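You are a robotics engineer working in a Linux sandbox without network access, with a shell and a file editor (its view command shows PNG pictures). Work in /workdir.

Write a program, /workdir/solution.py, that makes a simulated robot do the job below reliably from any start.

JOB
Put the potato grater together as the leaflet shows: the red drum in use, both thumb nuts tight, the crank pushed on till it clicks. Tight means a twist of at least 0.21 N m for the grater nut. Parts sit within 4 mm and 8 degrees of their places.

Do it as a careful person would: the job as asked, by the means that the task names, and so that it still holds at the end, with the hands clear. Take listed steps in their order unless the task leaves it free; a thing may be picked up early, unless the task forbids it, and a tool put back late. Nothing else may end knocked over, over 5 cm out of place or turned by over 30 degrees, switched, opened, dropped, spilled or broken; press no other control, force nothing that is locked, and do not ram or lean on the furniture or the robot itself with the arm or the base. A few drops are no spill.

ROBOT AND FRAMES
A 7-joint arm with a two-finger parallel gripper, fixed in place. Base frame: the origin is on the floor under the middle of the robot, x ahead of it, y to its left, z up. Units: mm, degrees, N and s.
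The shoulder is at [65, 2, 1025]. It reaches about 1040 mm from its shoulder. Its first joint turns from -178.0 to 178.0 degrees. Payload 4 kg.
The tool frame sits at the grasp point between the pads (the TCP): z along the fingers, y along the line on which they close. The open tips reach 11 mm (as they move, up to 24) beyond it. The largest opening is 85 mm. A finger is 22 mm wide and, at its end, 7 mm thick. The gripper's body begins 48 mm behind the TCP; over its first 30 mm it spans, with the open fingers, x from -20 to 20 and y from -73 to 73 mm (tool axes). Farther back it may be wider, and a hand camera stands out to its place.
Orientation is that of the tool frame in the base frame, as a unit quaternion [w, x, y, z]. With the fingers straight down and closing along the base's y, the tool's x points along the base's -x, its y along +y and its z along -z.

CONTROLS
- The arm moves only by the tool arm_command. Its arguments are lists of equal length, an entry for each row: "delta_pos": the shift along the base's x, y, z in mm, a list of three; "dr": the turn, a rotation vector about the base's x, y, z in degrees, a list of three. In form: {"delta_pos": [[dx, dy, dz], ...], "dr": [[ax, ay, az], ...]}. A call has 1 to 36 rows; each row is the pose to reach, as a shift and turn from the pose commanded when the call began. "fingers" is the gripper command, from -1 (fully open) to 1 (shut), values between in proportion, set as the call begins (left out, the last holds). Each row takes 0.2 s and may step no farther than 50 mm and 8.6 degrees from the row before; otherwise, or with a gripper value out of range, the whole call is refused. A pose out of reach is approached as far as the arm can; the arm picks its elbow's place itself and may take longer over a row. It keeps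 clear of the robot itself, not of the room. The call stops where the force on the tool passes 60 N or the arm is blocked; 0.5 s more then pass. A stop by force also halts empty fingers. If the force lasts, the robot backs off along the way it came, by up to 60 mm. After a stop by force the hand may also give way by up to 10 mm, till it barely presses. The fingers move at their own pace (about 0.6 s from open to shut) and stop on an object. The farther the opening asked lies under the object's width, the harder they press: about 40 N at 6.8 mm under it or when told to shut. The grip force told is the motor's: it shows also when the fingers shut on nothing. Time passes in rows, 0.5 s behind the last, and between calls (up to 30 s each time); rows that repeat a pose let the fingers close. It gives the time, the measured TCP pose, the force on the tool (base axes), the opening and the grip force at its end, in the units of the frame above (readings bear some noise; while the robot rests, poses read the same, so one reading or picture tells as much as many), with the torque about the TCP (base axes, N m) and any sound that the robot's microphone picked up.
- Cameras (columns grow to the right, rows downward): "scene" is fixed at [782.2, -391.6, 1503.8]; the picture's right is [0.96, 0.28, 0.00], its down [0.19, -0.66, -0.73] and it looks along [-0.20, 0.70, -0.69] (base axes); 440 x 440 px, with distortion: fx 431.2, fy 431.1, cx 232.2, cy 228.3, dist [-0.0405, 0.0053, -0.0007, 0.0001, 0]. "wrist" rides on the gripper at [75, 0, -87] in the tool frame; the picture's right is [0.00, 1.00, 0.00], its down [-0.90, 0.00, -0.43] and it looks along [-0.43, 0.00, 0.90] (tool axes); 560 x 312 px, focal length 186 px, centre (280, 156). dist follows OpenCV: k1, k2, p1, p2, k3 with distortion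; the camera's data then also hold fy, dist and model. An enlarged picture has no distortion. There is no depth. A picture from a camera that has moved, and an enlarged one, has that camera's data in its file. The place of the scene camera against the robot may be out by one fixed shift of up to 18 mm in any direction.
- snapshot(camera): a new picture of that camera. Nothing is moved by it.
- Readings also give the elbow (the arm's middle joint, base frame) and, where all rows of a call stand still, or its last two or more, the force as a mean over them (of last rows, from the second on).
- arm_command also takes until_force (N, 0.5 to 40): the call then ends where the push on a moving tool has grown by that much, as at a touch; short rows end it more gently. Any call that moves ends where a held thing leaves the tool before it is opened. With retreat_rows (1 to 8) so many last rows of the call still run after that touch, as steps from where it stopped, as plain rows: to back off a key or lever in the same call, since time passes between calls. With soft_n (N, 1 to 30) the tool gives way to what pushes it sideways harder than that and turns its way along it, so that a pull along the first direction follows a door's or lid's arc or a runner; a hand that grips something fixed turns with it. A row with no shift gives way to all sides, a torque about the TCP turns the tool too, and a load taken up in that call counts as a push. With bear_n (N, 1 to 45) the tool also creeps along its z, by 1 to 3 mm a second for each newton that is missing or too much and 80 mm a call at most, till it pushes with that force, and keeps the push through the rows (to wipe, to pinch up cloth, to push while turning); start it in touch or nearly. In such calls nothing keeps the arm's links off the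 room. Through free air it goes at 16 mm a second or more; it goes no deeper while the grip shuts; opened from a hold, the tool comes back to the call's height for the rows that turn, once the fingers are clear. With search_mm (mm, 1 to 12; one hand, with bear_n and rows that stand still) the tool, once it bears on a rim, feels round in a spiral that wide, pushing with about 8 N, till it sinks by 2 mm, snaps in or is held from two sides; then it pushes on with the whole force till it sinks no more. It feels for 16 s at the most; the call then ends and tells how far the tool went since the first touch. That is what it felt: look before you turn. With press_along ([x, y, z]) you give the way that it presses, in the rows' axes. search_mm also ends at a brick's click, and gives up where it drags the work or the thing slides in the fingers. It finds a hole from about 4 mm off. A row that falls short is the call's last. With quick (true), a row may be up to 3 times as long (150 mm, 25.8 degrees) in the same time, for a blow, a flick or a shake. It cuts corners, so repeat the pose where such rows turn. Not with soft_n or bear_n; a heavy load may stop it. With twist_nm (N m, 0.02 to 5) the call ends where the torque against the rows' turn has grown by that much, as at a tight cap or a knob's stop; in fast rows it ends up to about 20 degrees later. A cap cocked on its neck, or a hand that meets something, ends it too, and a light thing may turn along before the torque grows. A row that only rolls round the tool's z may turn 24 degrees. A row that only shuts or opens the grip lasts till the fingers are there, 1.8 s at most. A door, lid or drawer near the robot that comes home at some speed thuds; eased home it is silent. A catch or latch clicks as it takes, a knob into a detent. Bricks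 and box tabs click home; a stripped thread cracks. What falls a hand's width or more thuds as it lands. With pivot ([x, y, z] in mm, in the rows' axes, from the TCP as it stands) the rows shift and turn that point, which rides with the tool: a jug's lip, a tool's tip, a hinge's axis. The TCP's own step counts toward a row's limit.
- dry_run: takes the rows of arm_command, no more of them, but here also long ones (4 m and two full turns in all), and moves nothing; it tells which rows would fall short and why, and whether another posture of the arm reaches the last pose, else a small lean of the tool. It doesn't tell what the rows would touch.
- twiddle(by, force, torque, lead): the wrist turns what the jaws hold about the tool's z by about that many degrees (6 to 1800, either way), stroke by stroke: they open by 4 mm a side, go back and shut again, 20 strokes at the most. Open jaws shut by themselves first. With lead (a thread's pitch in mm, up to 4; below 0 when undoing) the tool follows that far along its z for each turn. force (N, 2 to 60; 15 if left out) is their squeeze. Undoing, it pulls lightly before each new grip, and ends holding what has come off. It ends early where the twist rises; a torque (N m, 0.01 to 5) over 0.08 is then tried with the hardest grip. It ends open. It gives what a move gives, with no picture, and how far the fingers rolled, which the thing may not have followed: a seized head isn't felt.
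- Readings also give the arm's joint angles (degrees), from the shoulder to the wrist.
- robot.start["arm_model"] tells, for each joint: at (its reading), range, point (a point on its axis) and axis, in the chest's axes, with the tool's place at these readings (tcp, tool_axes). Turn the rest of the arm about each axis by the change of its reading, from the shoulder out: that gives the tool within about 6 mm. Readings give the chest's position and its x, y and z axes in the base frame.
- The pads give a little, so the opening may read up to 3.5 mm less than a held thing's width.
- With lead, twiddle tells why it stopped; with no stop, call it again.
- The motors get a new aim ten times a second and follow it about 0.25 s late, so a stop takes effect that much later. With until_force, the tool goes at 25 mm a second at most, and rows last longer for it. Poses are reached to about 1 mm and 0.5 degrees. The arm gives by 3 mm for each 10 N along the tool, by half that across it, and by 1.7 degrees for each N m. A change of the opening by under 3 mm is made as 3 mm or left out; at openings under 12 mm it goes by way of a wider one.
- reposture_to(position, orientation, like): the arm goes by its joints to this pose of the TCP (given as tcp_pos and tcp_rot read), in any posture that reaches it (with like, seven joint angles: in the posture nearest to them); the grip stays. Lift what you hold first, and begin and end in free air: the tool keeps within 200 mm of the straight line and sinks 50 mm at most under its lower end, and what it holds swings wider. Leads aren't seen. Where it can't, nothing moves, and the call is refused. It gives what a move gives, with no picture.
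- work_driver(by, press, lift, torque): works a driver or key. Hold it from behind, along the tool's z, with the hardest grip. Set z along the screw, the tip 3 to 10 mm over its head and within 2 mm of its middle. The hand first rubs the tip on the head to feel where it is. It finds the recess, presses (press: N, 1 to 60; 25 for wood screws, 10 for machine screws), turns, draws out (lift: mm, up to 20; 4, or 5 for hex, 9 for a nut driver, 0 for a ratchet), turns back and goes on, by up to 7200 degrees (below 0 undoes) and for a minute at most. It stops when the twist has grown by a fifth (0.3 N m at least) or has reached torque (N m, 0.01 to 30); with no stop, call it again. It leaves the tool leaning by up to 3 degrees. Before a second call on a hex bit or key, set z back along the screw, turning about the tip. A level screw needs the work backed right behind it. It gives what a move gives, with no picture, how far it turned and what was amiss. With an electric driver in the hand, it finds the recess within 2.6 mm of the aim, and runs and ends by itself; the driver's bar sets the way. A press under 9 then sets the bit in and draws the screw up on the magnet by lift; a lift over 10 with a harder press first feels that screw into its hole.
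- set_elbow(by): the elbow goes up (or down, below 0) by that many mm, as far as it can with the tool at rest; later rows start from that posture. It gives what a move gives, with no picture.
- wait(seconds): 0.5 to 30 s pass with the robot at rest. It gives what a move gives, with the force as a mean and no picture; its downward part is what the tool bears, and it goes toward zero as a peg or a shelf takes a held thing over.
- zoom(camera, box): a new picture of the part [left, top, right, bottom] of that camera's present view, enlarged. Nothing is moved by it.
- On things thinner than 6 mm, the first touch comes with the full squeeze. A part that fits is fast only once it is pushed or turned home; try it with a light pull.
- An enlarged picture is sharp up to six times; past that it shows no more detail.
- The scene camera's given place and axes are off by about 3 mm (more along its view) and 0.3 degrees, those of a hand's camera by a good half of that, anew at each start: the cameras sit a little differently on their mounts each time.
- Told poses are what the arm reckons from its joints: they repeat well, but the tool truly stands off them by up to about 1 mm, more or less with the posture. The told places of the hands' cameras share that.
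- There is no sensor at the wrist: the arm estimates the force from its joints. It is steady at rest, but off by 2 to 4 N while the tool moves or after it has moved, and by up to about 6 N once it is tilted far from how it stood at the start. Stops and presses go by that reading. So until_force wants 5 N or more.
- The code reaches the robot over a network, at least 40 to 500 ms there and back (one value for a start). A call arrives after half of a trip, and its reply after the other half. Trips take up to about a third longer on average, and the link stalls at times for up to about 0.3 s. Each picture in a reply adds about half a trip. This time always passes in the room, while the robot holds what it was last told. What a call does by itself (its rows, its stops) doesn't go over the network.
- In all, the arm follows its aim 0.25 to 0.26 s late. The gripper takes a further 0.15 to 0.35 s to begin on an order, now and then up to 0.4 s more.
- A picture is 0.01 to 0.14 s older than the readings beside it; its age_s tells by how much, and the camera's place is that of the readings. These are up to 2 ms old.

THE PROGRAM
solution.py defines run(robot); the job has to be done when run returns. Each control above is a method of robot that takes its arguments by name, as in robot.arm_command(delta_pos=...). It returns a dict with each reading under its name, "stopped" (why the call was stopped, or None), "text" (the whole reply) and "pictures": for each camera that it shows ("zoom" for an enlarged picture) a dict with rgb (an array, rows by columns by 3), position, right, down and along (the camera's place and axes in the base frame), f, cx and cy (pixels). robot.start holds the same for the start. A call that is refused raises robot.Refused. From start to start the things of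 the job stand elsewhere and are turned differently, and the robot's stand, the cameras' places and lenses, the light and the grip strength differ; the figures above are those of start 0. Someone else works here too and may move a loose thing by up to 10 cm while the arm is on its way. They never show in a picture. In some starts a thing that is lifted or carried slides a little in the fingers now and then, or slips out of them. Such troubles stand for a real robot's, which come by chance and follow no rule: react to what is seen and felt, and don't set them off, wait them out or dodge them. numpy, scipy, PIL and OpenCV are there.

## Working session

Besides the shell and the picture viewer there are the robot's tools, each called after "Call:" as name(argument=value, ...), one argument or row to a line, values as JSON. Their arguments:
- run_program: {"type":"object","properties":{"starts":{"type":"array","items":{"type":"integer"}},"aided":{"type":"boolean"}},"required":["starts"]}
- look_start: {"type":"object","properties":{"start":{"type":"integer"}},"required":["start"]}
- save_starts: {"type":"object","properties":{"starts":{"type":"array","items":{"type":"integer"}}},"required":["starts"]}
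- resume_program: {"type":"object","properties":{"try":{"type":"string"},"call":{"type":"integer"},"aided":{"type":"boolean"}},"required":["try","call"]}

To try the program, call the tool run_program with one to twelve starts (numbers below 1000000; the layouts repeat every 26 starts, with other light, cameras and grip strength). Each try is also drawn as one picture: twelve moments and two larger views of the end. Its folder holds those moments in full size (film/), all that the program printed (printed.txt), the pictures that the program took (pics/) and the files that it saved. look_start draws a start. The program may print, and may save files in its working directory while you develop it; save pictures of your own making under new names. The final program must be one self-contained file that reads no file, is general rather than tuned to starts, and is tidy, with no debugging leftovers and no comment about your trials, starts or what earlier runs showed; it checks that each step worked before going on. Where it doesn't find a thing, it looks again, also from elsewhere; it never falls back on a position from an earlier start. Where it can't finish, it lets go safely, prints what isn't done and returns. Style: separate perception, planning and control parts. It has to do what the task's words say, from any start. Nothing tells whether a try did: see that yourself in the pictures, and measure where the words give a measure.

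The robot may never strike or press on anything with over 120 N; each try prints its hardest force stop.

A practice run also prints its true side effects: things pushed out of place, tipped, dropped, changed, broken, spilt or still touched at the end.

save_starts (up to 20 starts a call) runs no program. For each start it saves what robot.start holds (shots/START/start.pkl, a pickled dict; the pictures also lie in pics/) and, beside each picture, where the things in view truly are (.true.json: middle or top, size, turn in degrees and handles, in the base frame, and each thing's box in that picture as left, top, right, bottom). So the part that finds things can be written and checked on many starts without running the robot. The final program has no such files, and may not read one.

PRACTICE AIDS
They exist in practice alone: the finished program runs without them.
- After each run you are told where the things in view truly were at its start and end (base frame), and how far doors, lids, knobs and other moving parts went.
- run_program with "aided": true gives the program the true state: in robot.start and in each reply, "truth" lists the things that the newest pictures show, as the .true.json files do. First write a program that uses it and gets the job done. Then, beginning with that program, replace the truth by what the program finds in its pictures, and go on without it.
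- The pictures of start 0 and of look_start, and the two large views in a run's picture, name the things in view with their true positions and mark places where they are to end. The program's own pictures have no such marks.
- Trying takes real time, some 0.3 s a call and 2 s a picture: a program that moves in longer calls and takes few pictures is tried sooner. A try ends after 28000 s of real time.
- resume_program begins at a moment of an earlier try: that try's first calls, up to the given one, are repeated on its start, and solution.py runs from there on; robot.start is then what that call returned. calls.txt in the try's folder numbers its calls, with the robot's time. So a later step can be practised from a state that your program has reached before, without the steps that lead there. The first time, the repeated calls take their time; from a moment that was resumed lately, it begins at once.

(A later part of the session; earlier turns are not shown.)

Call:
run_program(
  starts=[0,1,2,3,4,5,6,7,8,9,10,11],
  aided=true,
)

```text
start 0: the program ran to its end; ended at 26 s after 31 calls; force stops 0; side effects: none; picture: runs/006_start0/film.png
truly, at the start (base frame, mm): grater base middle [550.0, 334.0, 807.0], turned 133.0 degrees; side plate middle [252.0, 435.0, 794.0], turned -44.0 degrees; bearing block middle [645.0, -62.0, 749.0], turned -32.0 degrees; fine drum middle [309.0, 578.0, 818.0], turned -134.0 degrees; side plate middle [295.0, 393.0, 794.0], turned -44.0 degrees; bearing block middle [872.0, 113.0, 762.0], turned -81.0 degrees; medium drum middle [402.0, 483.0, 818.0], turned -90.0 degrees; catch dish middle [217.0, 514.0, 765.0], turned 36.0 degrees; coarse drum middle [631.0, 76.0, 778.0], turned -145.0 degrees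; feed chute middle [820.0, 209.0, 774.0], turned 35.0 degrees; potato pusher middle [508.0, 531.0, 783.0], turned -35.0 degrees; drum brush middle [349.0, 521.0, 810.0], turned -44.0 degrees; grater nut middle [727.0, 51.0, 759.0], turned -36.0 degrees; grater nut middle [945.0, 129.0, 759.0], turned 123.0 degrees; grater crank middle [714.0, 135.0, 761.0], turned 35.0 degrees
truly, at the end (base frame, mm): grater base middle [550.0, 334.0, 807.0], turned 133.0 degrees; side plate middle [252.0, 435.0, 794.0], turned -44.0 degrees; bearing block middle [645.0, -62.0, 749.0], turned -32.0 degrees; fine drum middle [309.0, 578.0, 818.0], turned -134.0 degrees; side plate middle [295.0, 393.0, 794.0], turned -44.0 degrees; bearing block middle [872.0, 113.0, 762.0], turned -81.0 degrees; medium drum middle [402.0, 483.0, 818.0], turned -90.0 degrees; catch dish middle [217.0, 514.0, 765.0], turned 36.0 degrees; coarse drum middle [631.0, 76.0, 778.0], turned -145.0 degrees; feed chute middle [820.0, 209.0, 774.0], turned 35.0 degrees; potato pusher middle [508.0, 531.0, 783.0], turned -35.0 degrees; drum brush middle [349.0, 521.0, 810.0], turned -44.0 degrees; grater nut middle [727.0, 51.0, 759.0], turned -36.0 degrees; grater nut middle [945.0, 129.0, 759.0], turned 123.0 degrees; grater crank middle [714.0, 135.0, 761.0], turned 35.0 degrees; socket board middle [307.0, 535.0, 757.0], turned -44.0 degrees
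move [ 430.3  -34.2 1100. ] err [-0.1 -0.5  0.1] ang 0.0 None [117.4, -39.8, 75.5, 89.3, 38.9, 99.8, 141.8] F [0.4, -0.6, 0.1] w 85.2 [] 0.9 t 1.1
rep [ 585. -144. 1090.] [-16.  33.  -1.  52.   0.  94. -90.] [-15.9, 33.5, -1.0, 52.2, 0.7, 94.4, -90.4] [-0.1 -0.3 -0.2] None 8.9 13.6
move [ 601.5   61.6 1090. ] err [ 0.1  0.3 -0.3] ang 0.32 None [3.9, 33.8, -5.7, 51.9, 3.3, 94.6, -92.1] F [-1.0, -0.1, -0.1] w 85.2 [] 1.5 t 15.9
move [ 539.3  258.1 1090. ] err [-0.6  0.8  0.2] ang 0.11 None [22.6, 34.1, -12.5, 52.1, 7.0, 94.6, -93.9] F [-0.9, 0.7, 1.0] w 85.2 [] 1.5 t 18.3
move [ 408.1  417.  1090. ] err [-0.2  0.4 -0.3] ang 0.21 None [41.4, 34.6, -19.4, 52.3, 10.9, 94.7, -96.4] F [0.0, -0.4, 1.6] w 85.2 [] 2.0 t 20.8
move [ 226.9  515.2 1090. ] err [-0.4 -0.1  0.4] ang 0.32 None [61.5, 34.8, -23.7, 52.5, 13.4, 95.0, -97.8] F [0.9, -0.8, 0.7] w 85.2 [] 1.4 t 23.2
move [  22.1  538.3 1090. ] err [-0.3 -0.1  0. ] ang 0.32 None [81.0, 35.4, -29.4, 52.9, 16.7, 95.4, -99.8] F [0.3, 0.4, 0.8] w 85.2 [] 1.6 t 25.6

start 1: the program ran to its end; ended at 24 s after 31 calls; force stops 0; side effects: none; picture: runs/006_start1/film.png
truly, at the start (base frame, mm): grater base middle [385.0, -168.0, 807.0], turned 108.0 degrees; side plate middle [352.0, 94.0, 794.0], turned -80.0 degrees; bearing block middle [312.0, -570.0, 762.0], turned -46.0 degrees; fine drum middle [588.0, 143.0, 818.0], turned 89.0 degrees; side plate middle [362.0, 35.0, 794.0], turned -80.0 degrees; bearing block middle [459.0, -486.0, 762.0], turned -115.0 degrees; medium drum middle [557.0, 53.0, 818.0], turned -58.0 degrees; catch dish middle [345.0, 190.0, 765.0], turned -80.0 degrees; coarse drum middle [328.0, -430.0, 778.0], turned 180.0 degrees; feed chute middle [571.0, -514.0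, 774.0], turned 162.0 degrees; potato pusher middle [465.0, 186.0, 788.0], turned -96.0 degrees; drum brush middle [482.0, 107.0, 810.0], turned -80.0 degrees; grater nut middle [374.0, -590.0, 752.0], turned 9.0 degrees; grater nut middle [458.0, -591.0, 751.0], turned 172.0 degrees; grater crank middle [431.0, -429.0, 761.0], turned 0.0 degrees; parts board middle [455.0, -460.0, 747.0], turned -90.0 degrees
truly, at the end (base frame, mm): grater base middle [385.0, -168.0, 807.0], turned 108.0 degrees; side plate middle [352.0, 94.0, 794.0], turned -80.0 degrees; bearing block middle [312.0, -570.0, 762.0], turned -46.0 degrees; fine drum middle [588.0, 143.0, 818.0], turned 89.0 degrees; side plate middle [362.0, 35.0, 794.0], turned -80.0 degrees; bearing block middle [459.0, -486.0, 762.0], turned -115.0 degrees; medium drum middle [557.0, 53.0, 818.0], turned -58.0 degrees; catch dish middle [345.0, 190.0, 765.0], turned -80.0 degrees; coarse drum middle [328.0, -430.0, 778.0], turned 180.0 degrees; feed chute middle [571.0, -514.0, 774.0], turned 162.0 degrees; potato pusher middle [465.0, 186.0, 788.0], turned -96.0 degrees; drum brush middle [482.0, 107.0, 810.0], turned -80.0 degrees; grater nut middle [374.0, -590.0, 752.0], turned 9.0 degrees; grater nut middle [458.0, -591.0, 751.0], turned 172.0 degrees; grater crank middle [431.0, -429.0, 761.0], turned 0.0 degrees; socket board middle [455.0, 143.0, 757.0], turned -80.0 degrees
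move [ 254.  -424.1 1100. ] err [-0.4  0.4  0.2] ang 0.0 None [-64.7, 21.0, 1.4, 70.4, -0.5, 88.5, -114.0] F [-1.8, 1.3, -2.1] w 85.2 [] 1.1 t 1.5
rep [ 180. -528. 1090.] [-78.  33.  -1.  53.   0.  94. -91.] [-76.5, 32.6, 2.3, 53.7, -1.5, 93.7, -89.5] [-0.4 -0.1 -0.3] None 1.6 3.7
move [ 369.3 -446.1 1090. ] err [ 0.4  0.3 -0.3] ang 0.23 None [-57.1, 33.2, -4.1, 52.8, 2.4, 94.1, -91.8] F [-0.3, 2.8, -0.7] w 85.2 [] 2.0 t 7.5
move [ 514.3 -299.6 1090. ] err [ 0.1  0.8 -0.2] ang 0.24 None [-38.2, 33.8, -10.7, 52.3, 6.1, 94.4, -93.9] F [-1.0, 1.1, -0.8] w 85.2 [] 1.6 t 11.2
move [ 593.8 -109.5 1090. ] err [-0.4  0.5 -0.2] ang 0.32 None [-18.9, 34.4, -16.4, 52.1, 9.5, 94.7, -95.7] F [-1.1, 0.8, -1.7] w 85.2 [] 1.9 t 15.0
move [ 596.3   96.6 1090. ] err [0.4 0.3 0. ] ang 0.14 None [0.1, 35.2, -22.6, 51.7, 12.7, 95.0, -97.6] F [-1.5, 1.3, -1.5] w 85.2 [] 1.8 t 19.0
move [ 521.4  288.6 1090. ] err [-0.1  0.2 -0.2] ang 0.24 None [19.7, 35.7, -28.2, 52.1, 16.3, 95.3, -99.3] F [-1.8, -0.3, -1.3] w 85.2 [] 1.7 t 22.7

start 2: the program ran to its end; ended at 29 s after 31 calls; force stops 0; side effects: none; picture: runs/006_start2/film.png
truly, at the start (base frame, mm): grater base middle [339.0, -142.0, 807.0], turned 60.0 degrees; side plate middle [309.0, 107.0, 794.0], turned -81.0 degrees; bearing block middle [228.0, -570.0, 749.0], turned 136.0 degrees; fine drum middle [470.0, 154.0, 779.0], turned 127.0 degrees; side plate middle [319.0, 48.0, 794.0], turned -81.0 degrees; bearing block middle [439.0, -569.0, 762.0], turned -120.0 degrees; medium drum middle [542.0, 105.0, 820.0], turned -81.0 degrees; catch dish middle [268.0, 180.0, 765.0], turned 27.0 degrees; coarse drum middle [286.0, -418.0, 778.0], turned 179.0 degrees; feed chute middle [518.0, -421.0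, 774.0], turned -1.0 degrees; potato pusher middle [402.0, 177.0, 788.0], turned 96.0 degrees; drum brush middle [442.0, 116.0, 811.0], turned -80.0 degrees; grater nut middle [385.0, -480.0, 759.0], turned 168.0 degrees; grater nut middle [559.0, -558.0, 759.0], turned -102.0 degrees; grater crank middle [388.0, -419.0, 761.0], turned -1.0 degrees; potato grater leaflet middle [721.0, -170.0, 873.0], turned -90.0 degrees
truly, at the end (base frame, mm): grater base middle [339.0, -142.0, 807.0], turned 60.0 degrees; side plate middle [309.0, 107.0, 794.0], turned -81.0 degrees; bearing block middle [228.0, -570.0, 749.0], turned 136.0 degrees; fine drum middle [470.0, 154.0, 779.0], turned 127.0 degrees; side plate middle [319.0, 48.0, 794.0], turned -81.0 degrees; bearing block middle [439.0, -569.0, 762.0], turned -120.0 degrees; medium drum middle [542.0, 105.0, 820.0], turned -81.0 degrees; catch dish middle [268.0, 180.0, 765.0], turned 27.0 degrees; coarse drum middle [286.0, -418.0, 778.0], turned 179.0 degrees; feed chute middle [518.0, -421.0, 774.0], turned -1.0 degrees; potato pusher middle [402.0, 177.0, 788.0], turned 96.0 degrees; drum brush middle [442.0, 116.0, 811.0], turned -80.0 degrees; grater nut middle [385.0, -480.0, 759.0], turned 168.0 degrees; grater nut middle [559.0, -558.0, 759.0], turned -102.0 degrees; grater crank middle [388.0, -419.0, 761.0], turned -1.0 degrees; socket board middle [413.0, 155.0, 757.0], turned -81.0 degrees
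move [ 445.6 -113.4 1100. ] err [-0.1 -0.1 -0.2] ang 0.11 None [10.2, 12.9, 35.0, 83.8, -7.4, 85.6, -155.4] F [-0.8, -0.1, -1.4] w 85.0 [] 0.9 t 1.3
rep [ 183. -527. 1090.] [-77.  33.  -1.  53.   0.  94. -91.] [-76.0, 32.7, 2.2, 53.5, -1.2, 93.9, -89.8] [-0.   0.3  0. ] None 3.4 6.2
move [ 371.7 -444.5 1090. ] err [ 0.   0.1 -0.2] ang 0.17 None [-57.0, 33.3, -4.2, 52.8, 2.4, 94.1, -91.8] F [-0.8, -0.7, 0.0] w 85.0 [] 2.1 t 10.4
move [ 515.8 -297.2 1090. ] err [ 0.2  0.3 -0.4] ang 0.27 None [-38.1, 34.0, -11.1, 52.1, 6.3, 94.5, -94.2] F [-0.1, -1.8, -1.1] w 85.0 [] 1.7 t 14.7
move [ 594.4 -106.7 1090. ] err [ 0.1 -0.2 -0.2] ang 0.28 None [-17.9, 34.4, -14.8, 51.8, 8.5, 94.8, -95.1] F [-0.3, -1.4, -0.7] w 85.0 [] 1.9 t 18.8
move [ 595.8   99.4 1090. ] err [-0.1  0.3 -0.2] ang 0.17 None [1.4, 34.9, -20.7, 51.9, 11.9, 95.0, -97.0] F [0.0, -0.3, -0.6] w 85.0 [] 1.7 t 23.1
move [ 519.9  291.  1090. ] err [-0.1  0.6 -0.3] ang 0.36 None [21.0, 35.7, -26.1, 51.6, 15.1, 95.6, -98.9] F [-0.1, -0.3, -2.8] w 85.0 [] 1.7 t 27.4

start 3: the program ran to its end; ended at 24 s after 31 calls; force stops 0; side effects: none; picture: runs/006_start3/film.png
truly, at the start (base frame, mm): grater base middle [494.0, -102.0, 807.0], turned -24.0 degrees; side plate middle [349.0, 152.0, 794.0], turned -87.0 degrees; bearing block middle [292.0, -490.0, 762.0], turned 171.0 degrees; fine drum middle [709.0, 203.0, 768.0], turned 158.0 degrees; side plate middle [352.0, 92.0, 794.0], turned -87.0 degrees; bearing block middle [393.0, -461.0, 762.0], turned 85.0 degrees; medium drum middle [477.0, 73.0, 818.0], turned 132.0 degrees; catch dish middle [353.0, 247.0, 765.0], turned -87.0 degrees; coarse drum middle [329.0, -380.0, 778.0], turned -180.0 degrees; feed chute middle [560.0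, -380.0, 774.0], turned 0.0 degrees; potato pusher middle [468.0, 253.0, 788.0], turned -87.0 degrees; drum brush middle [479.0, 149.0, 810.0], turned -87.0 degrees; grater nut middle [490.0, -539.0, 753.0], turned -33.0 degrees; grater nut middle [600.0, -498.0, 759.0], turned -90.0 degrees; grater crank middle [431.0, -379.0, 761.0], turned 0.0 degrees; parts board middle [455.0, -410.0, 747.0], turned -90.0 degrees
truly, at the end (base frame, mm): grater base middle [494.0, -102.0, 807.0], turned -24.0 degrees; side plate middle [349.0, 152.0, 794.0], turned -87.0 degrees; bearing block middle [292.0, -490.0, 762.0], turned 171.0 degrees; fine drum middle [709.0, 203.0, 768.0], turned 158.0 degrees; side plate middle [352.0, 92.0, 794.0], turned -87.0 degrees; bearing block middle [393.0, -461.0, 762.0], turned 85.0 degrees; medium drum middle [477.0, 73.0, 818.0], turned 132.0 degrees; catch dish middle [353.0, 247.0, 765.0], turned -87.0 degrees; coarse drum middle [329.0, -380.0, 778.0], turned -180.0 degrees; feed chute middle [560.0, -380.0, 774.0], turned 0.0 degrees; potato pusher middle [468.0, 253.0, 788.0], turned -87.0 degrees; drum brush middle [479.0, 149.0, 810.0], turned -87.0 degrees; grater nut middle [490.0, -539.0, 753.0], turned -33.0 degrees; grater nut middle [600.0, -498.0, 759.0], turned -90.0 degrees; grater crank middle [431.0, -379.0, 761.0], turned 0.0 degrees; socket board middle [457.0, 188.0, 757.0], turned -87.0 degrees
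move [ 415.  -350.9 1100. ] err [-0.2  0.4  0.8] ang 0.16 None [-35.6, 25.9, 16.3, 63.4, -7.0, 91.4, -129.8] F [-0.1, 2.1, -0.1] w 85.2 [] 1.2 t 1.4
rep [ 307. -483. 1090.] [-63.  33.  -1.  53.   0.  94. -91.] [-62.6, 32.9, 1.1, 53.2, -0.6, 93.9, -89.9] [-0.4  0.  -0.2] None 2.1 4.4
move [ 470.2 -356.9 1090. ] err [-0.   0.5 -0.2] ang 0.11 None [-42.7, 33.2, -3.4, 52.7, 1.9, 94.1, -91.5] F [-0.1, 1.8, -0.9] w 85.2 [] 1.9 t 8.1
move [ 574.4 -179.1 1090. ] err [-0.1  0.3 -0.2] ang 0.15 None [-23.7, 33.9, -9.8, 52.1, 5.6, 94.4, -93.4] F [-0.9, 1.8, -0.9] w 85.2 [] 1.6 t 11.6
move [ 604.4   24.7 1090. ] err [0.3 0.5 0.4] ang 0.35 None [-4.4, 34.5, -15.8, 51.7, 9.1, 94.9, -95.2] F [-0.1, 1.7, -1.5] w 85.2 [] 1.6 t 15.2
move [ 555.9  225.  1090. ] err [-0.1  0.6 -0.2] ang 0.23 None [14.9, 35.2, -21.6, 51.6, 12.4, 95.3, -97.1] F [-0.4, 0.9, 0.2] w 85.2 [] 1.8 t 18.9
move [ 435.9  392.5 1090. ] err [-0.5  0.2  0.5] ang 0.3 None [34.2, 35.5, -27.4, 52.2, 15.8, 95.3, -98.9] F [-0.2, 2.1, -1.3] w 85.2 [] 1.8 t 22.6

start 4: the program ran to its end; ended at 21 s after 31 calls; force stops 0; side effects: none; picture: runs/006_start4/film.png
truly, at the start (base frame, mm): grater base middle [460.0, -193.0, 807.0], turned 73.0 degrees; side plate middle [342.0, 61.0, 794.0], turned -90.0 degrees; bearing block middle [550.0, -643.0, 752.0], turned 122.0 degrees; fine drum middle [533.0, 306.0, 767.0], turned -161.0 degrees; side plate middle [343.0, 1.0, 794.0], turned -90.0 degrees; bearing block middle [475.0, -540.0, 762.0], turned -85.0 degrees; medium drum middle [449.0, -9.0, 818.0], turned -98.0 degrees; catch dish middle [329.0, 160.0, 765.0], turned -137.0 degrees; coarse drum middle [340.0, -482.0, 778.0], turned -179.0 degrees; feed chute middle [572.0, -479.0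, 774.0], turned 1.0 degrees; potato pusher middle [466.0, 157.0, 788.0], turned -90.0 degrees; drum brush middle [472.0, 53.0, 810.0], turned -90.0 degrees; grater nut middle [412.0, -615.0, 759.0], turned 160.0 degrees; grater nut middle [627.0, -607.0, 759.0], turned 116.0 degrees; grater crank middle [443.0, -480.0, 761.0], turned 1.0 degrees; socket board middle [452.0, 92.0, 757.0], turned -90.0 degrees
truly, at the end (base frame, mm): grater base middle [460.0, -193.0, 807.0], turned 73.0 degrees; side plate middle [342.0, 61.0, 794.0], turned -90.0 degrees; bearing block middle [550.0, -643.0, 752.0], turned 122.0 degrees; fine drum middle [533.0, 306.0, 767.0], turned -161.0 degrees; side plate middle [343.0, 1.0, 794.0], turned -90.0 degrees; bearing block middle [475.0, -540.0, 762.0], turned -85.0 degrees; medium drum middle [449.0, -9.0, 818.0], turned -98.0 degrees; catch dish middle [329.0, 160.0, 765.0], turned -137.0 degrees; coarse drum middle [340.0, -482.0, 778.0], turned -179.0 degrees; feed chute middle [572.0, -479.0, 774.0], turned 1.0 degrees; potato pusher middle [466.0, 157.0, 788.0], turned -90.0 degrees; drum brush middle [472.0, 53.0, 810.0], turned -90.0 degrees; grater nut middle [412.0, -615.0, 759.0], turned 160.0 degrees; grater nut middle [627.0, -607.0, 759.0], turned 116.0 degrees; grater crank middle [443.0, -480.0, 761.0], turned 1.0 degrees; green pot lid middle [655.0, 465.0, 752.0], turned -90.0 degrees
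move [ 448.6 -101.3 1100. ] err [-0.2  0.  -0.3] ang 0.11 None [5.9, 12.3, 26.7, 83.6, -5.5, 85.3, -159.3] F [-0.3, 1.2, -1.7] w 85.1 [] 1.2 t 1.2
rep [ 195. -524. 1090.] [-76.  33.  -1.  53.   0.  94. -91.] [-74.4, 32.6, 3.0, 53.7, -1.7, 93.7, -89.3] [-0.7  0.2  0.1] None 3.1 5.6
move [ 382.1 -437.1 1090. ] err [ 0.2  0.2 -0.4] ang 0.04 None [-55.2, 33.1, -3.3, 53.0, 1.8, 93.9, -91.5] F [0.8, 1.4, -3.3] w 85.1 [] 1.5 t 8.4
move [ 522.7 -286.5 1090. ] err [0.2 0.3 0.2] ang 0.15 None [-36.5, 33.9, -10.4, 52.1, 5.9, 94.6, -93.7] F [-0.2, 0.2, -0.5] w 85.1 [] 1.5 t 11.3
move [ 596.7  -94.1 1090. ] err [ 0.5  0.5 -0.6] ang 0.25 None [-17.2, 34.6, -16.5, 51.7, 9.5, 94.9, -95.8] F [-0.3, -1.6, -2.5] w 85.1 [] 1.9 t 14.1
move [ 593.3  111.9 1090. ] err [-0.7  0.5 -0.3] ang 0.13 None [1.9, 34.9, -22.2, 52.1, 12.5, 94.8, -97.4] F [-0.3, 0.3, -2.5] w 85.1 [] 1.7 t 17.3
move [ 512.9  301.6 1090. ] err [-0.1  0.2  0. ] ang 0.12 None [21.7, 35.8, -27.4, 51.8, 15.7, 95.5, -99.1] F [0.7, 0.8, -1.5] w 85.1 [] 1.6 t 20.4

start 5: the program ran to its end; ended at 25 s after 31 calls; force stops 0; side effects: none; picture: runs/006_start5/film.png
truly, at the start (base frame, mm): grater base middle [447.0, 284.0, 807.0], turned -22.0 degrees; side plate middle [188.0, 420.0, 794.0], turned -50.0 degrees; bearing block middle [623.0, -67.0, 762.0], turned -49.0 degrees; fine drum middle [342.0, 564.0, 818.0], turned 34.0 degrees; side plate middle [226.0, 374.0, 794.0], turned -50.0 degrees; bearing block middle [677.0, 51.0, 762.0], turned 132.0 degrees; medium drum middle [301.0, 418.0, 818.0], turned -103.0 degrees; catch dish middle [135.0, 500.0, 765.0], turned -50.0 degrees; coarse drum middle [537.0, 15.0, 778.0], turned -139.0 degrees; feed chute middle [713.0, 166.0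, 774.0], turned 41.0 degrees; potato pusher middle [246.0, 553.0, 788.0], turned 25.0 degrees; drum brush middle [294.0, 495.0, 810.0], turned -50.0 degrees; grater nut middle [733.0, -6.0, 759.0], turned -65.0 degrees; grater nut middle [847.0, 118.0, 751.0], turned -21.0 degrees; grater crank middle [615.0, 82.0, 761.0], turned 41.0 degrees; parts board middle [653.0, 74.0, 747.0], turned -49.0 degrees
truly, at the end (base frame, mm): grater base middle [447.0, 284.0, 807.0], turned -22.0 degrees; side plate middle [188.0, 420.0, 794.0], turned -50.0 degrees; bearing block middle [623.0, -67.0, 762.0], turned -49.0 degrees; fine drum middle [342.0, 564.0, 818.0], turned 34.0 degrees; side plate middle [226.0, 374.0, 794.0], turned -50.0 degrees; bearing block middle [677.0, 51.0, 762.0], turned 132.0 degrees; medium drum middle [301.0, 418.0, 818.0], turned -103.0 degrees; catch dish middle [135.0, 500.0, 765.0], turned -50.0 degrees; coarse drum middle [537.0, 15.0, 778.0], turned -139.0 degrees; feed chute middle [713.0, 166.0, 774.0], turned 41.0 degrees; potato pusher middle [246.0, 553.0, 788.0], turned 25.0 degrees; drum brush middle [294.0, 495.0, 810.0], turned -50.0 degrees; grater nut middle [733.0, -6.0, 759.0], turned -65.0 degrees; grater nut middle [847.0, 118.0, 751.0], turned -21.0 degrees; grater crank middle [615.0, 82.0, 761.0], turned 41.0 degrees; socket board middle [253.0, 513.0, 757.0], turned -50.0 degrees
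move [ 457.5   -5.9 1100. ] err [-0.6  0.4  0.3] ang 0.11 None [125.6, -39.9, 80.1, 85.3, 40.0, 99.7, 139.7] F [-0.3, 0.7, -0.3] w 85.1 [] 0.9 t 1.1
rep [ 590. -125. 1090.] [-14.  33.  -1.  52.   0.  94. -90.] [-13.0, 33.3, 1.0, 52.5, -0.6, 94.1, -89.4] [ 0.3 -0.6 -0.2] None 8.7 13.4
move [ 598.9   81.  1090. ] err [-0.4  0.4  0.1] ang 0.26 None [6.8, 33.4, -3.9, 52.5, 2.4, 94.1, -91.3] F [-0.1, -0.4, 0.7] w 85.1 [] 1.5 t 15.6
move [ 529.7  275.1 1090. ] err [-0.1  0.3 -0.2] ang 0.26 None [25.2, 33.8, -11.3, 52.5, 6.5, 94.2, -93.7] F [0.7, -0.3, -0.4] w 85.1 [] 1.5 t 18.0
move [ 392.8  429.2 1090. ] err [-0.4  0.1  0. ] ang 0.3 None [44.9, 34.0, -16.3, 52.6, 9.3, 94.4, -95.4] F [0.5, 0.0, -0.9] w 85.1 [] 1.4 t 20.3
move [ 208.1  520.7 1090. ] err [-0.6 -0.1 -0.4] ang 0.18 None [63.5, 34.7, -23.4, 52.8, 13.0, 94.8, -97.4] F [0.4, 1.0, -0.9] w 85.1 [] 1.6 t 22.5
move [   2.7  536.4 1090. ] err [-0.1  0.1 -0.3] ang 0.23 None [83.8, 35.1, -27.4, 52.9, 15.3, 95.1, -98.9] F [0.3, -0.6, 0.8] w 85.1 [] 1.5 t 24.8

start 6: the program ran to its end; ended at 24 s after 31 calls; force stops 0; side effects: none; picture: runs/006_start6/film.png
truly, at the start (base frame, mm): grater base middle [513.0, 202.0, 807.0], turned 126.0 degrees; side plate middle [241.0, 326.0, 794.0], turned -52.0 degrees; bearing block middle [643.0, -158.0, 762.0], turned -102.0 degrees; fine drum middle [413.0, 276.0, 789.0], turned -135.0 degrees; side plate middle [278.0, 279.0, 794.0], turned -52.0 degrees; bearing block middle [702.0, -133.0, 762.0], turned 161.0 degrees; medium drum middle [383.0, 412.0, 811.0], turned 163.0 degrees; catch dish middle [170.0, 376.0, 765.0], turned 102.0 degrees; coarse drum middle [602.0, -60.0, 778.0], turned -138.0 degrees; feed chute middle [773.0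, 96.0, 774.0], turned 42.0 degrees; potato pusher middle [351.0, 496.0, 788.0], turned 168.0 degrees; drum brush middle [344.0, 397.0, 813.0], turned -54.0 degrees; grater nut middle [714.0, -78.0, 759.0], turned -167.0 degrees; grater nut middle [900.0, 38.0, 759.0], turned 34.0 degrees; grater crank middle [677.0, 10.0, 761.0], turned 42.0 degrees; parts board middle [716.0, 3.0, 747.0], turned -48.0 degrees
truly, at the end (base frame, mm): grater base middle [513.0, 202.0, 807.0], turned 126.0 degrees; side plate middle [241.0, 326.0, 794.0], turned -52.0 degrees; bearing block middle [643.0, -158.0, 762.0], turned -102.0 degrees; fine drum middle [413.0, 276.0, 789.0], turned -135.0 degrees; side plate middle [278.0, 279.0, 794.0], turned -52.0 degrees; bearing block middle [702.0, -133.0, 762.0], turned 161.0 degrees; medium drum middle [383.0, 412.0, 811.0], turned 163.0 degrees; catch dish middle [170.0, 376.0, 765.0], turned 102.0 degrees; coarse drum middle [602.0, -60.0, 778.0], turned -138.0 degrees; feed chute middle [773.0, 96.0, 774.0], turned 42.0 degrees; potato pusher middle [351.0, 496.0, 788.0], turned 168.0 degrees; drum brush middle [344.0, 397.0, 813.0], turned -54.0 degrees; grater nut middle [714.0, -78.0, 759.0], turned -167.0 degrees; grater nut middle [900.0, 38.0, 759.0], turned 34.0 degrees; grater crank middle [677.0, 10.0, 761.0], turned 42.0 degrees; socket board middle [309.0, 418.0, 757.0], turned -52.0 degrees
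move [ 521.2 -154.3 1100. ] err [-0.2  0.1  0.7] ang 0.11 None [5.3, 26.8, 42.1, 66.9, -17.6, 92.4, -147.2] F [0.2, -4.0, -1.2] w 85.2 [] 1.0 t 1.2
rep [ 551. -234. 1090.] [-26.  33.  -1.  52.   0.  94. -90.] [-24.9, 33.5, 1.4, 52.2, -0.7, 94.6, -89.6] [0.3 0.  0.1] None 2.7 5.0
move [ 603.9  -35.1 1090. ] err [-0.1  0.3 -0.2] ang 0.2 None [-5.4, 33.4, -3.4, 52.5, 1.9, 94.0, -91.3] F [2.3, -1.3, 0.4] w 85.2 [] 1.7 t 8.6
move [ 577.8  169.3 1090. ] err [-0.2  0.2 -0.2] ang 0.12 None [13.4, 33.8, -10.3, 52.3, 5.8, 94.3, -93.2] F [1.2, -3.9, -0.4] w 85.2 [] 1.8 t 12.2
move [ 477.   349.1 1090. ] err [-0.2  0.1  0. ] ang 0.21 None [32.2, 34.3, -17.1, 52.2, 9.7, 94.6, -95.6] F [0.2, -1.7, -1.7] w 85.2 [] 2.0 t 15.8
move [ 316.3  478.  1090. ] err [-0.6  0.7 -0.5] ang 0.37 None [52.2, 34.6, -21.6, 52.5, 12.3, 94.7, -97.2] F [0.9, -1.7, -0.9] w 85.2 [] 1.6 t 19.3
move [ 118.9  537.3 1090. ] err [-0.6 -0.3 -0.6] ang 0.28 None [71.5, 35.1, -27.6, 53.0, 15.8, 95.0, -99.2] F [1.7, -1.3, -0.8] w 85.2 [] 1.7 t 22.6

start 7: the program ran to its end; ended at 29 s after 31 calls; force stops 0; side effects: none; picture: runs/006_start7/film.png
truly, at the start (base frame, mm): grater base middle [523.0, 283.0, 807.0], turned -27.0 degrees; side plate middle [250.0, 394.0, 794.0], turned -37.0 degrees; bearing block middle [687.0, -149.0, 752.0], turned 87.0 degrees; fine drum middle [332.0, 621.0, 820.0], turned -37.0 degrees; side plate middle [299.0, 358.0, 794.0], turned -37.0 degrees; bearing block middle [720.0, -28.0, 762.0], turned 96.0 degrees; medium drum middle [412.0, 466.0, 818.0], turned 82.0 degrees; catch dish middle [171.0, 407.0, 765.0], turned 165.0 degrees; coarse drum middle [607.0, -1.0, 778.0], turned -135.0 degrees; feed chute middle [771.0, 163.0, 774.0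], turned 45.0 degrees; potato pusher middle [249.0, 551.0, 788.0], turned -37.0 degrees; drum brush middle [336.0, 493.0, 810.0], turned -37.0 degrees; grater nut middle [826.0, 49.0, 759.0], turned -51.0 degrees; grater nut middle [894.0, 52.0, 749.0], turned -19.0 degrees; grater crank middle [679.0, 72.0, 761.0], turned 45.0 degrees; socket board middle [292.0, 500.0, 757.0], turned -37.0 degrees
truly, at the end (base frame, mm): grater base middle [523.0, 283.0, 807.0], turned -27.0 degrees; side plate middle [250.0, 394.0, 794.0], turned -37.0 degrees; bearing block middle [687.0, -149.0, 752.0], turned 87.0 degrees; fine drum middle [332.0, 621.0, 820.0], turned -37.0 degrees; side plate middle [299.0, 358.0, 794.0], turned -37.0 degrees; bearing block middle [720.0, -28.0, 762.0], turned 96.0 degrees; medium drum middle [412.0, 466.0, 818.0], turned 82.0 degrees; catch dish middle [171.0, 407.0, 765.0], turned 165.0 degrees; coarse drum middle [607.0, -1.0, 778.0], turned -135.0 degrees; feed chute middle [771.0, 163.0, 774.0], turned 45.0 degrees; potato pusher middle [249.0, 551.0, 788.0], turned -37.0 degrees; drum brush middle [336.0, 493.0, 810.0], turned -37.0 degrees; grater nut middle [826.0, 49.0, 759.0], turned -51.0 degrees; grater nut middle [894.0, 52.0, 749.0], turned -19.0 degrees; grater crank middle [679.0, 72.0, 761.0], turned 45.0 degrees; socket board middle [292.0, 500.0, 757.0], turned -37.0 degrees
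move [ 273.1  369.4 1100. ] err [-0.5  0.1  0.5] ang 0.11 None [57.8, 15.6, -2.8, 78.1, 0.7, 86.3, 119.4] F [-0.2, 0.3, -0.8] w 85.2 [] 1.2 t 1.4
rep [ 578. -169. 1090.] [-19.  33.  -1.  52.   0.  94. -90.] [-18.0, 33.2, 0.5, 52.6, -0.3, 94.1, -90.0] [-0.  -0.2  0. ] None 7.9 12.8
move [ 603.9   35.  1090. ] err [-0.5  0.5  0.2] ang 0.16 None [0.8, 33.6, -6.3, 52.3, 3.6, 94.3, -92.0] F [0.2, 0.2, -0.7] w 85.2 [] 1.7 t 15.9
move [ 551.5  234.3 1090. ] err [-0.1 -0.5 -0.3] ang 0.16 None [19.3, 34.0, -13.4, 52.3, 7.6, 94.3, -94.2] F [0.9, 0.1, 0.3] w 85.2 [] 1.5 t 19.0
move [ 428.3  399.5 1090. ] err [-0.4  0.4 -0.6] ang 0.31 None [39.2, 34.4, -18.0, 52.4, 10.2, 94.5, -96.0] F [0.0, 1.1, 0.4] w 85.2 [] 1.6 t 21.9
move [ 252.2  506.5 1090. ] err [-0.3 -0.2 -0.3] ang 0.27 None [58.3, 34.8, -24.4, 52.7, 13.9, 94.8, -97.8] F [-0.5, 0.4, -2.0] w 85.2 [] 1.5 t 24.9
move [  48.9  539.8 1090. ] err [-0.6  0.2  0.1] ang 0.17 None [77.7, 35.6, -30.5, 52.8, 17.3, 95.4, -99.8] F [1.2, 2.8, -1.7] w 85.2 [] 1.6 t 28.0

start 8: the program ran to its end; ended at 33 s after 31 calls; force stops 0; side effects: none; picture: runs/006_start8/film.png
truly, at the start (base frame, mm): grater base middle [529.0, 313.0, 807.0], turned -81.0 degrees; side plate middle [215.0, 389.0, 794.0], turned -50.0 degrees; bearing block middle [735.0, -119.0, 752.0], turned 50.0 degrees; fine drum middle [229.0, 643.0, 771.0], turned -118.0 degrees; side plate middle [253.0, 343.0, 794.0], turned -50.0 degrees; bearing block middle [733.0, 46.0, 762.0], turned 37.0 degrees; medium drum middle [368.0, 516.0, 818.0], turned 137.0 degrees; catch dish middle [150.0, 435.0, 765.0], turned 167.0 degrees; coarse drum middle [601.0, -4.0, 778.0], turned -132.0 degrees; feed chute middle [754.0, 190.0, 774.0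], turned -127.0 degrees; potato pusher middle [249.0, 542.0, 788.0], turned -50.0 degrees; drum brush middle [320.0, 465.0, 810.0], turned -50.0 degrees; grater nut middle [822.0, 65.0, 759.0], turned -132.0 degrees; grater nut middle [870.0, 118.0, 759.0], turned -42.0 degrees; grater crank middle [669.0, 73.0, 761.0], turned 48.0 degrees; parts board middle [708.0, 70.0, 747.0], turned -42.0 degrees
truly, at the end (base frame, mm): grater base middle [529.0, 313.0, 807.0], turned -81.0 degrees; side plate middle [215.0, 389.0, 794.0], turned -50.0 degrees; bearing block middle [735.0, -119.0, 752.0], turned 50.0 degrees; fine drum middle [229.0, 643.0, 771.0], turned -118.0 degrees; side plate middle [253.0, 343.0, 794.0], turned -50.0 degrees; bearing block middle [733.0, 46.0, 762.0], turned 37.0 degrees; medium drum middle [368.0, 516.0, 818.0], turned 137.0 degrees; catch dish middle [150.0, 435.0, 765.0], turned 167.0 degrees; coarse drum middle [601.0, -4.0, 778.0], turned -132.0 degrees; potato pusher middle [249.0, 542.0, 788.0], turned -50.0 degrees; drum brush middle [320.0, 465.0, 810.0], turned -50.0 degrees; grater crank middle [669.0, 73.0, 761.0], turned 48.0 degrees; socket board middle [279.0, 483.0, 757.0], turned -50.0 degrees
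move [ 521.7  152.1 1100. ] err [0.2 0.1 0. ] ang 0.16 None [-7.4, 30.9, -48.6, 64.7, 22.8, 93.4, 144.6] F [0.7, -0.6, 0.0] w 85.2 [] 1.0 t 1.4
rep [ 584. -149. 1090.] [-16.  33.  -1.  52.   0.  94. -90.] [-16.2, 33.2, -0.1, 52.7, -0.2, 94.1, -89.8] [-0.5 -0.1  0.3] None 8.6 14.1
move [ 602.    56.5 1090. ] err [-0.3  0.4  0.1] ang 0.32 None [3.8, 33.5, -4.8, 52.3, 2.9, 94.3, -91.6] F [2.8, -0.9, 0.0] w 85.2 [] 1.6 t 17.6
move [ 541.8  253.5 1090. ] err [-0.3  0.7 -0.4] ang 0.32 None [22.5, 34.0, -11.9, 52.1, 6.9, 94.5, -93.9] F [1.1, -0.2, -0.5] w 85.2 [] 1.6 t 21.1
move [ 412.1  413.7 1090. ] err [ 0.   0.3 -0.5] ang 0.16 None [40.8, 34.7, -19.4, 52.0, 10.9, 94.9, -96.0] F [1.9, -1.0, -1.6] w 85.2 [] 1.5 t 24.4
move [ 231.8  513.6 1090. ] err [-0.3  0.3 -0.5] ang 0.19 None [60.8, 34.8, -23.7, 52.7, 13.3, 94.7, -97.7] F [1.8, -1.2, -1.1] w 85.2 [] 1.5 t 27.8
move [  27.3  538.7 1090. ] err [-0.2 -0.3  0. ] ang 0.12 None [80.2, 35.3, -29.7, 53.1, 16.7, 95.1, -99.6] F [3.3, -0.6, 0.7] w 85.2 [] 1.6 t 31.2

start 9: the program ran to its end; ended at 29 s after 31 calls; force stops 0; side effects: none; picture: runs/006_start9/film.png
truly, at the start (base frame, mm): grater base middle [441.0, -82.0, 807.0], turned -81.0 degrees; side plate middle [295.0, 160.0, 794.0], turned -90.0 degrees; bearing block middle [547.0, -545.0, 757.0], turned -157.0 degrees; fine drum middle [573.0, 366.0, 767.0], turned -20.0 degrees; side plate middle [295.0, 100.0, 794.0], turned -90.0 degrees; bearing block middle [409.0, -521.0, 762.0], turned 38.0 degrees; medium drum middle [525.0, 120.0, 820.0], turned -90.0 degrees; catch dish middle [295.0, 249.0, 765.0], turned 158.0 degrees; coarse drum middle [279.0, -380.0, 778.0], turned -180.0 degrees; feed chute middle [510.0, -380.0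, 774.0], turned 0.0 degrees; potato pusher middle [414.0, 210.0, 788.0], turned 162.0 degrees; drum brush middle [425.0, 150.0, 810.0], turned -90.0 degrees; grater nut middle [489.0, -493.0, 759.0], turned 56.0 degrees; grater nut middle [488.0, -541.0, 751.0], turned -8.0 degrees; grater crank middle [381.0, -379.0, 761.0], turned 0.0 degrees; parts board middle [405.0, -410.0, 747.0], turned -90.0 degrees
truly, at the end (base frame, mm): grater base middle [441.0, -82.0, 807.0], turned -81.0 degrees; side plate middle [295.0, 160.0, 794.0], turned -90.0 degrees; bearing block middle [547.0, -545.0, 757.0], turned -157.0 degrees; fine drum middle [573.0, 366.0, 767.0], turned -20.0 degrees; side plate middle [295.0, 100.0, 794.0], turned -90.0 degrees; bearing block middle [409.0, -521.0, 762.0], turned 38.0 degrees; medium drum middle [525.0, 120.0, 820.0], turned -90.0 degrees; catch dish middle [295.0, 249.0, 765.0], turned 158.0 degrees; coarse drum middle [279.0, -380.0, 778.0], turned -180.0 degrees; feed chute middle [510.0, -380.0, 774.0], turned 0.0 degrees; potato pusher middle [414.0, 210.0, 788.0], turned 162.0 degrees; drum brush middle [425.0, 150.0, 810.0], turned -90.0 degrees; grater nut middle [489.0, -493.0, 759.0], turned 56.0 degrees; grater nut middle [488.0, -541.0, 751.0], turned -8.0 degrees; grater crank middle [381.0, -379.0, 761.0], turned 0.0 degrees; socket board middle [405.0, 190.0, 757.0], turned -90.0 degrees
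move [ 259.2 -379.9 1100. ] err [-0.3  0.   0.1] ang 0.11 None [-62.4, 15.9, 0.2, 77.8, -0.1, 86.3, -117.3] F [-0.4, 0.3, -0.7] w 85.2 [] 0.8 t 1.1
rep [ 316. -478. 1090.] [-62.  33.  -1.  53.   0.  94. -91.] [-63.4, 33.2, -3.1, 52.7, 1.7, 94.3, -91.3] [ 0.1 -0.1  0.2] None 2.1 3.6
move [ 476.8 -349.3 1090. ] err [ 0.5  0.2 -0.4] ang 0.3 None [-43.3, 33.7, -7.4, 52.2, 4.3, 94.5, -92.9] F [-0.7, -0.1, -0.1] w 85.2 [] 1.7 t 8.2
move [ 577.7 -169.6 1090. ] err [ 0.1  0.1 -0.1] ang 0.11 None [-24.4, 34.3, -13.9, 51.8, 7.9, 94.8, -94.8] F [-1.1, -0.1, 0.2] w 85.2 [] 2.2 t 12.8
move [ 603.9   34.8 1090. ] err [0.3 0.4 0.1] ang 0.16 None [-5.2, 35.0, -19.8, 51.6, 11.3, 95.1, -96.6] F [-0.1, -1.2, -0.1] w 85.2 [] 2.4 t 17.4
move [ 551.6  234.2 1090. ] err [-0.4  0.  -0.1] ang 0.29 None [14.3, 35.5, -25.3, 51.7, 14.4, 95.5, -98.2] F [-0.2, -0.3, -0.7] w 85.2 [] 1.6 t 21.9
move [ 428.4  399.4 1090. ] err [ 0.1 -0.1 -0.5] ang 0.15 None [34.0, 36.2, -30.7, 51.9, 17.7, 95.7, -100.0] F [0.7, -1.0, 0.4] w 85.2 [] 1.8 t 26.4

start 10: the program ran to its end; ended at 19 s after 31 calls; force stops 0; side effects: none; picture: runs/006_start10/film.png
truly, at the start (base frame, mm): grater base middle [441.0, -164.0, 807.0], turned -24.0 degrees; side plate middle [345.0, 110.0, 794.0], turned -90.0 degrees; bearing block middle [344.0, -561.0, 762.0], turned -86.0 degrees; fine drum middle [575.0, 180.0, 820.0], turned -90.0 degrees; side plate middle [345.0, 50.0, 794.0], turned -90.0 degrees; bearing block middle [429.0, -508.0, 762.0], turned -161.0 degrees; medium drum middle [377.0, 211.0, 818.0], turned 131.0 degrees; catch dish middle [441.0, 14.0, 764.0], turned 90.0 degrees; coarse drum middle [325.0, -444.0, 778.0], turned -176.0 degrees; feed chute middle [556.0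, -429.0, 774.0], turned 4.0 degrees; potato pusher middle [542.0, 28.0, 788.0], turned 24.0 degrees; drum brush middle [475.0, 100.0, 810.0], turned -90.0 degrees; grater nut middle [483.0, -582.0, 759.0], turned 100.0 degrees; grater nut middle [534.0, -591.0, 751.0], turned -118.0 degrees; grater crank middle [427.0, -436.0, 761.0], turned 4.0 degrees; parts board middle [453.0, -466.0, 747.0], turned -86.0 degrees
truly, at the end (base frame, mm): grater base middle [441.0, -164.0, 807.0], turned -24.0 degrees; side plate middle [345.0, 110.0, 794.0], turned -90.0 degrees; bearing block middle [344.0, -561.0, 762.0], turned -86.0 degrees; fine drum middle [575.0, 180.0, 820.0], turned -90.0 degrees; side plate middle [345.0, 50.0, 794.0], turned -90.0 degrees; bearing block middle [429.0, -508.0, 762.0], turned -161.0 degrees; medium drum middle [377.0, 211.0, 818.0], turned 131.0 degrees; catch dish middle [441.0, 14.0, 764.0], turned 90.0 degrees; coarse drum middle [325.0, -444.0, 778.0], turned -176.0 degrees; feed chute middle [556.0, -429.0, 774.0], turned 4.0 degrees; potato pusher middle [542.0, 28.0, 788.0], turned 24.0 degrees; drum brush middle [475.0, 100.0, 810.0], turned -90.0 degrees; grater nut middle [483.0, -582.0, 759.0], turned 100.0 degrees; grater nut middle [534.0, -591.0, 751.0], turned -118.0 degrees; grater crank middle [427.0, -436.0, 761.0], turned 4.0 degrees; socket board middle [455.0, 140.0, 757.0], turned -90.0 degrees
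move [ 408.6 -344.7 1100. ] err [-0.3  0.1  0.3] ang 0.0 None [-32.9, 25.0, 20.6, 65.4, -8.5, 91.0, -128.4] F [-1.0, 0.2, 0.8] w 85.2 [] 1.1 t 1.4
rep [ 218. -518. 1090.] [-74.  33.  -1.  53.   0.  94. -91.] [-72.5, 33.0, 1.7, 53.1, -1.0, 94.2, -89.6] [-0.1 -0.1 -0.5] None 2.3 4.2
move [ 400.7 -423.  1090. ] err [ 0.5 -0.1 -0.3] ang 0.22 None [-52.5, 33.3, -2.5, 52.6, 1.3, 94.2, -91.2] F [-2.1, 0.6, 0.2] w 85.2 [] 1.4 t 7.0
move [ 534.7 -266.4 1090. ] err [-0.3  0.  -0.1] ang 0.29 None [-33.4, 33.7, -8.9, 52.3, 5.1, 94.3, -93.4] F [0.2, 0.2, 0.1] w 85.2 [] 1.5 t 9.7
move [ 600.3  -71.1 1090. ] err [-0.1  0.3 -0.3] ang 0.02 None [-14.3, 34.2, -15.0, 52.2, 8.4, 94.4, -95.1] F [-0.5, -0.7, 0.7] w 85.2 [] 1.5 t 12.5
move [ 588.   134.6 1090. ] err [-0.3 -0.1 -0.2] ang 0.14 None [4.2, 35.1, -22.5, 51.9, 12.8, 95.0, -97.6] F [-0.2, -0.7, 1.5] w 85.2 [] 1.7 t 15.5
move [ 499.4  320.7 1090. ] err [-0.2  0.1 -0.4] ang 0.21 None [24.0, 35.8, -27.8, 51.9, 16.0, 95.5, -99.3] F [1.4, -0.6, 1.2] w 85.2 [] 1.5 t 18.6

start 11: the program ran to its end; ended at 22 s after 31 calls; force stops 0; side effects: none; picture: runs/006_start11/film.png
truly, at the start (base frame, mm): grater base middle [456.0, -214.0, 807.0], turned -36.0 degrees; side plate middle [354.0, 57.0, 794.0], turned -84.0 degrees; bearing block middle [343.0, -603.0, 762.0], turned 135.0 degrees; fine drum middle [576.0, 150.0, 820.0], turned -86.0 degrees; side plate middle [359.0, -2.0, 794.0], turned -84.0 degrees; bearing block middle [386.0, -649.0, 749.0], turned 83.0 degrees; medium drum middle [552.0, 93.0, 801.0], turned -169.0 degrees; catch dish middle [379.0, 148.0, 765.0], turned -86.0 degrees; coarse drum middle [329.0, -465.0, 778.0], turned 179.0 degrees; feed chute middle [560.0, -469.0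, 774.0], turned -1.0 degrees; potato pusher middle [497.0, 142.0, 788.0], turned -67.0 degrees; drum brush middle [484.0, 60.0, 810.0], turned -84.0 degrees; grater nut middle [468.0, -613.0, 759.0], turned -22.0 degrees; grater nut middle [608.0, -630.0, 753.0], turned -175.0 degrees; grater crank middle [431.0, -466.0, 761.0], turned -1.0 degrees; parts board middle [455.0, -497.0, 747.0], turned -91.0 degrees
truly, at the end (base frame, mm): grater base middle [456.0, -214.0, 807.0], turned -36.0 degrees; side plate middle [354.0, 57.0, 794.0], turned -84.0 degrees; bearing block middle [343.0, -603.0, 762.0], turned 135.0 degrees; fine drum middle [576.0, 150.0, 820.0], turned -86.0 degrees; side plate middle [359.0, -2.0, 794.0], turned -84.0 degrees; bearing block middle [386.0, -649.0, 749.0], turned 83.0 degrees; medium drum middle [552.0, 93.0, 801.0], turned -169.0 degrees; catch dish middle [379.0, 148.0, 765.0], turned -86.0 degrees; coarse drum middle [329.0, -465.0, 778.0], turned 179.0 degrees; feed chute middle [560.0, -469.0, 774.0], turned -1.0 degrees; potato pusher middle [497.0, 142.0, 788.0], turned -67.0 degrees; drum brush middle [484.0, 60.0, 810.0], turned -84.0 degrees; grater nut middle [468.0, -613.0, 759.0], turned -22.0 degrees; grater nut middle [608.0, -630.0, 753.0], turned -175.0 degrees; grater crank middle [431.0, -466.0, 761.0], turned -1.0 degrees; socket board middle [460.0, 98.0, 757.0], turned -84.0 degrees
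move [ 415.1 -321.3 1100. ] err [-0.3  0.1  0.1] ang 0.0 None [-29.2, 23.4, 21.7, 68.0, -8.4, 90.1, -130.7] F [0.0, 1.5, -0.3] w 85.0 [] 0.8 t 1.0
rep [ 171. -530. 1090.] [-79.  33.  -1.  53.   0.  94. -91.] [-78.9, 32.7, -1.2, 53.7, 0.7, 93.5, -90.8] [-0.4 -0.5 -0.5] None 2.4 4.1
move [ 361.5 -451.3 1090. ] err [0.7 0.1 0.5] ang 0.12 None [-59.9, 33.4, -7.6, 52.6, 4.1, 94.3, -92.9] F [-0.2, 0.6, 0.4] w 85.0 [] 2.2 t 7.5
move [ 509.  -307.4 1090. ] err [ 0.6  0.1 -0.1] ang 0.17 None [-39.8, 33.9, -11.8, 52.2, 6.7, 94.4, -94.2] F [-0.4, 1.0, 0.5] w 85.0 [] 1.6 t 10.8
move [ 591.8 -118.6 1090. ] err [-0.   0.5  0.1] ang 0.27 None [-20.5, 34.5, -17.7, 52.0, 10.2, 94.7, -96.3] F [-0.8, 0.6, 1.1] w 85.0 [] 1.6 t 14.2
move [ 597.9   87.3 1090. ] err [0.  0.6 0.3] ang 0.34 None [-1.8, 35.7, -25.6, 51.4, 14.9, 95.6, -98.9] F [-1.0, 1.3, 0.3] w 85.0 [] 1.7 t 17.5
move [ 526.4  280.6 1090. ] err [-0.1 -0.   0.2] ang 0.16 None [17.5, 36.3, -31.0, 51.7, 17.6, 95.7, -100.2] F [-0.1, 0.1, 0.9] w 85.0 [] 1.8 t 20.9
```

```bash
cd /workdir; ls runs; df -h . | tail -1; du -sh runs; tail -n 7 runs/*_start7/printed.txt | cut -c1-200
```

```text
002_start0
003_start1
004_start1
005_start12
006_start0
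006_start1
006_start10
006_start11
006_start2
006_start3
006_start4
006_start5
006_start6
006_start7
006_start8
006_start9
/dev/vda        252G  1.7G   80G   3% /
311M	runs
move [ 273.1  369.4 1100. ] err [-0.5  0.1  0.5] ang 0.11 None [57.8, 15.6, -2.8, 78.1, 0.7, 86.3, 119.4] F [-0.2, 0.3, -0.8] w 85.2 [] 1.2 t 1.4
rep [ 578. -169. 1090.] [-19.  33.  -1.  52.   0.  94. -90.] [-18.0, 33.2, 0.5, 52.6, -0.3, 94.1, -90.0] [-0.  -0.2  0. ] None 7.9 12.8
move [ 603.9   35.  1090. ] err [-0.5  0.5  0.2] ang 0.16 None [0.8, 33.6, -6.3, 52.3, 3.6, 94.3, -92.0] F [0.2, 0.2, -0.7] w 85.2 [] 1.7 t 15.9
move [ 551.5  234.3 1090. ] err [-0.1 -0.5 -0.3] ang 0.16 None [19.3, 34.0, -13.4, 52.3, 7.6, 94.3, -94.2] F [0.9, 0.1, 0.3] w 85.2 [] 1.5 t 19.0
move [ 428.3  399.5 1090. ] err [-0.4  0.4 -0.6] ang 0.31 None [39.2, 34.4, -18.0, 52.4, 10.2, 94.5, -96.0] F [0.0, 1.1, 0.4] w 85.2 [] 1.6 t 21.9
move [ 252.2  506.5 1090. ] err [-0.3 -0.2 -0.3] ang 0.27 None [58.3, 34.8, -24.4, 52.7, 13.9, 94.8, -97.8] F [-0.5, 0.4, -2.0] w 85.2 [] 1.5 t 24.9
move [  48.9  539.8 1090. ] err [-0.6  0.2  0.1] ang 0.17 None [77.7, 35.6, -30.5, 52.8, 17.3, 95.4, -99.8] F [1.2, 2.8, -1.7] w 85.2 [] 1.6 t 28.0
```

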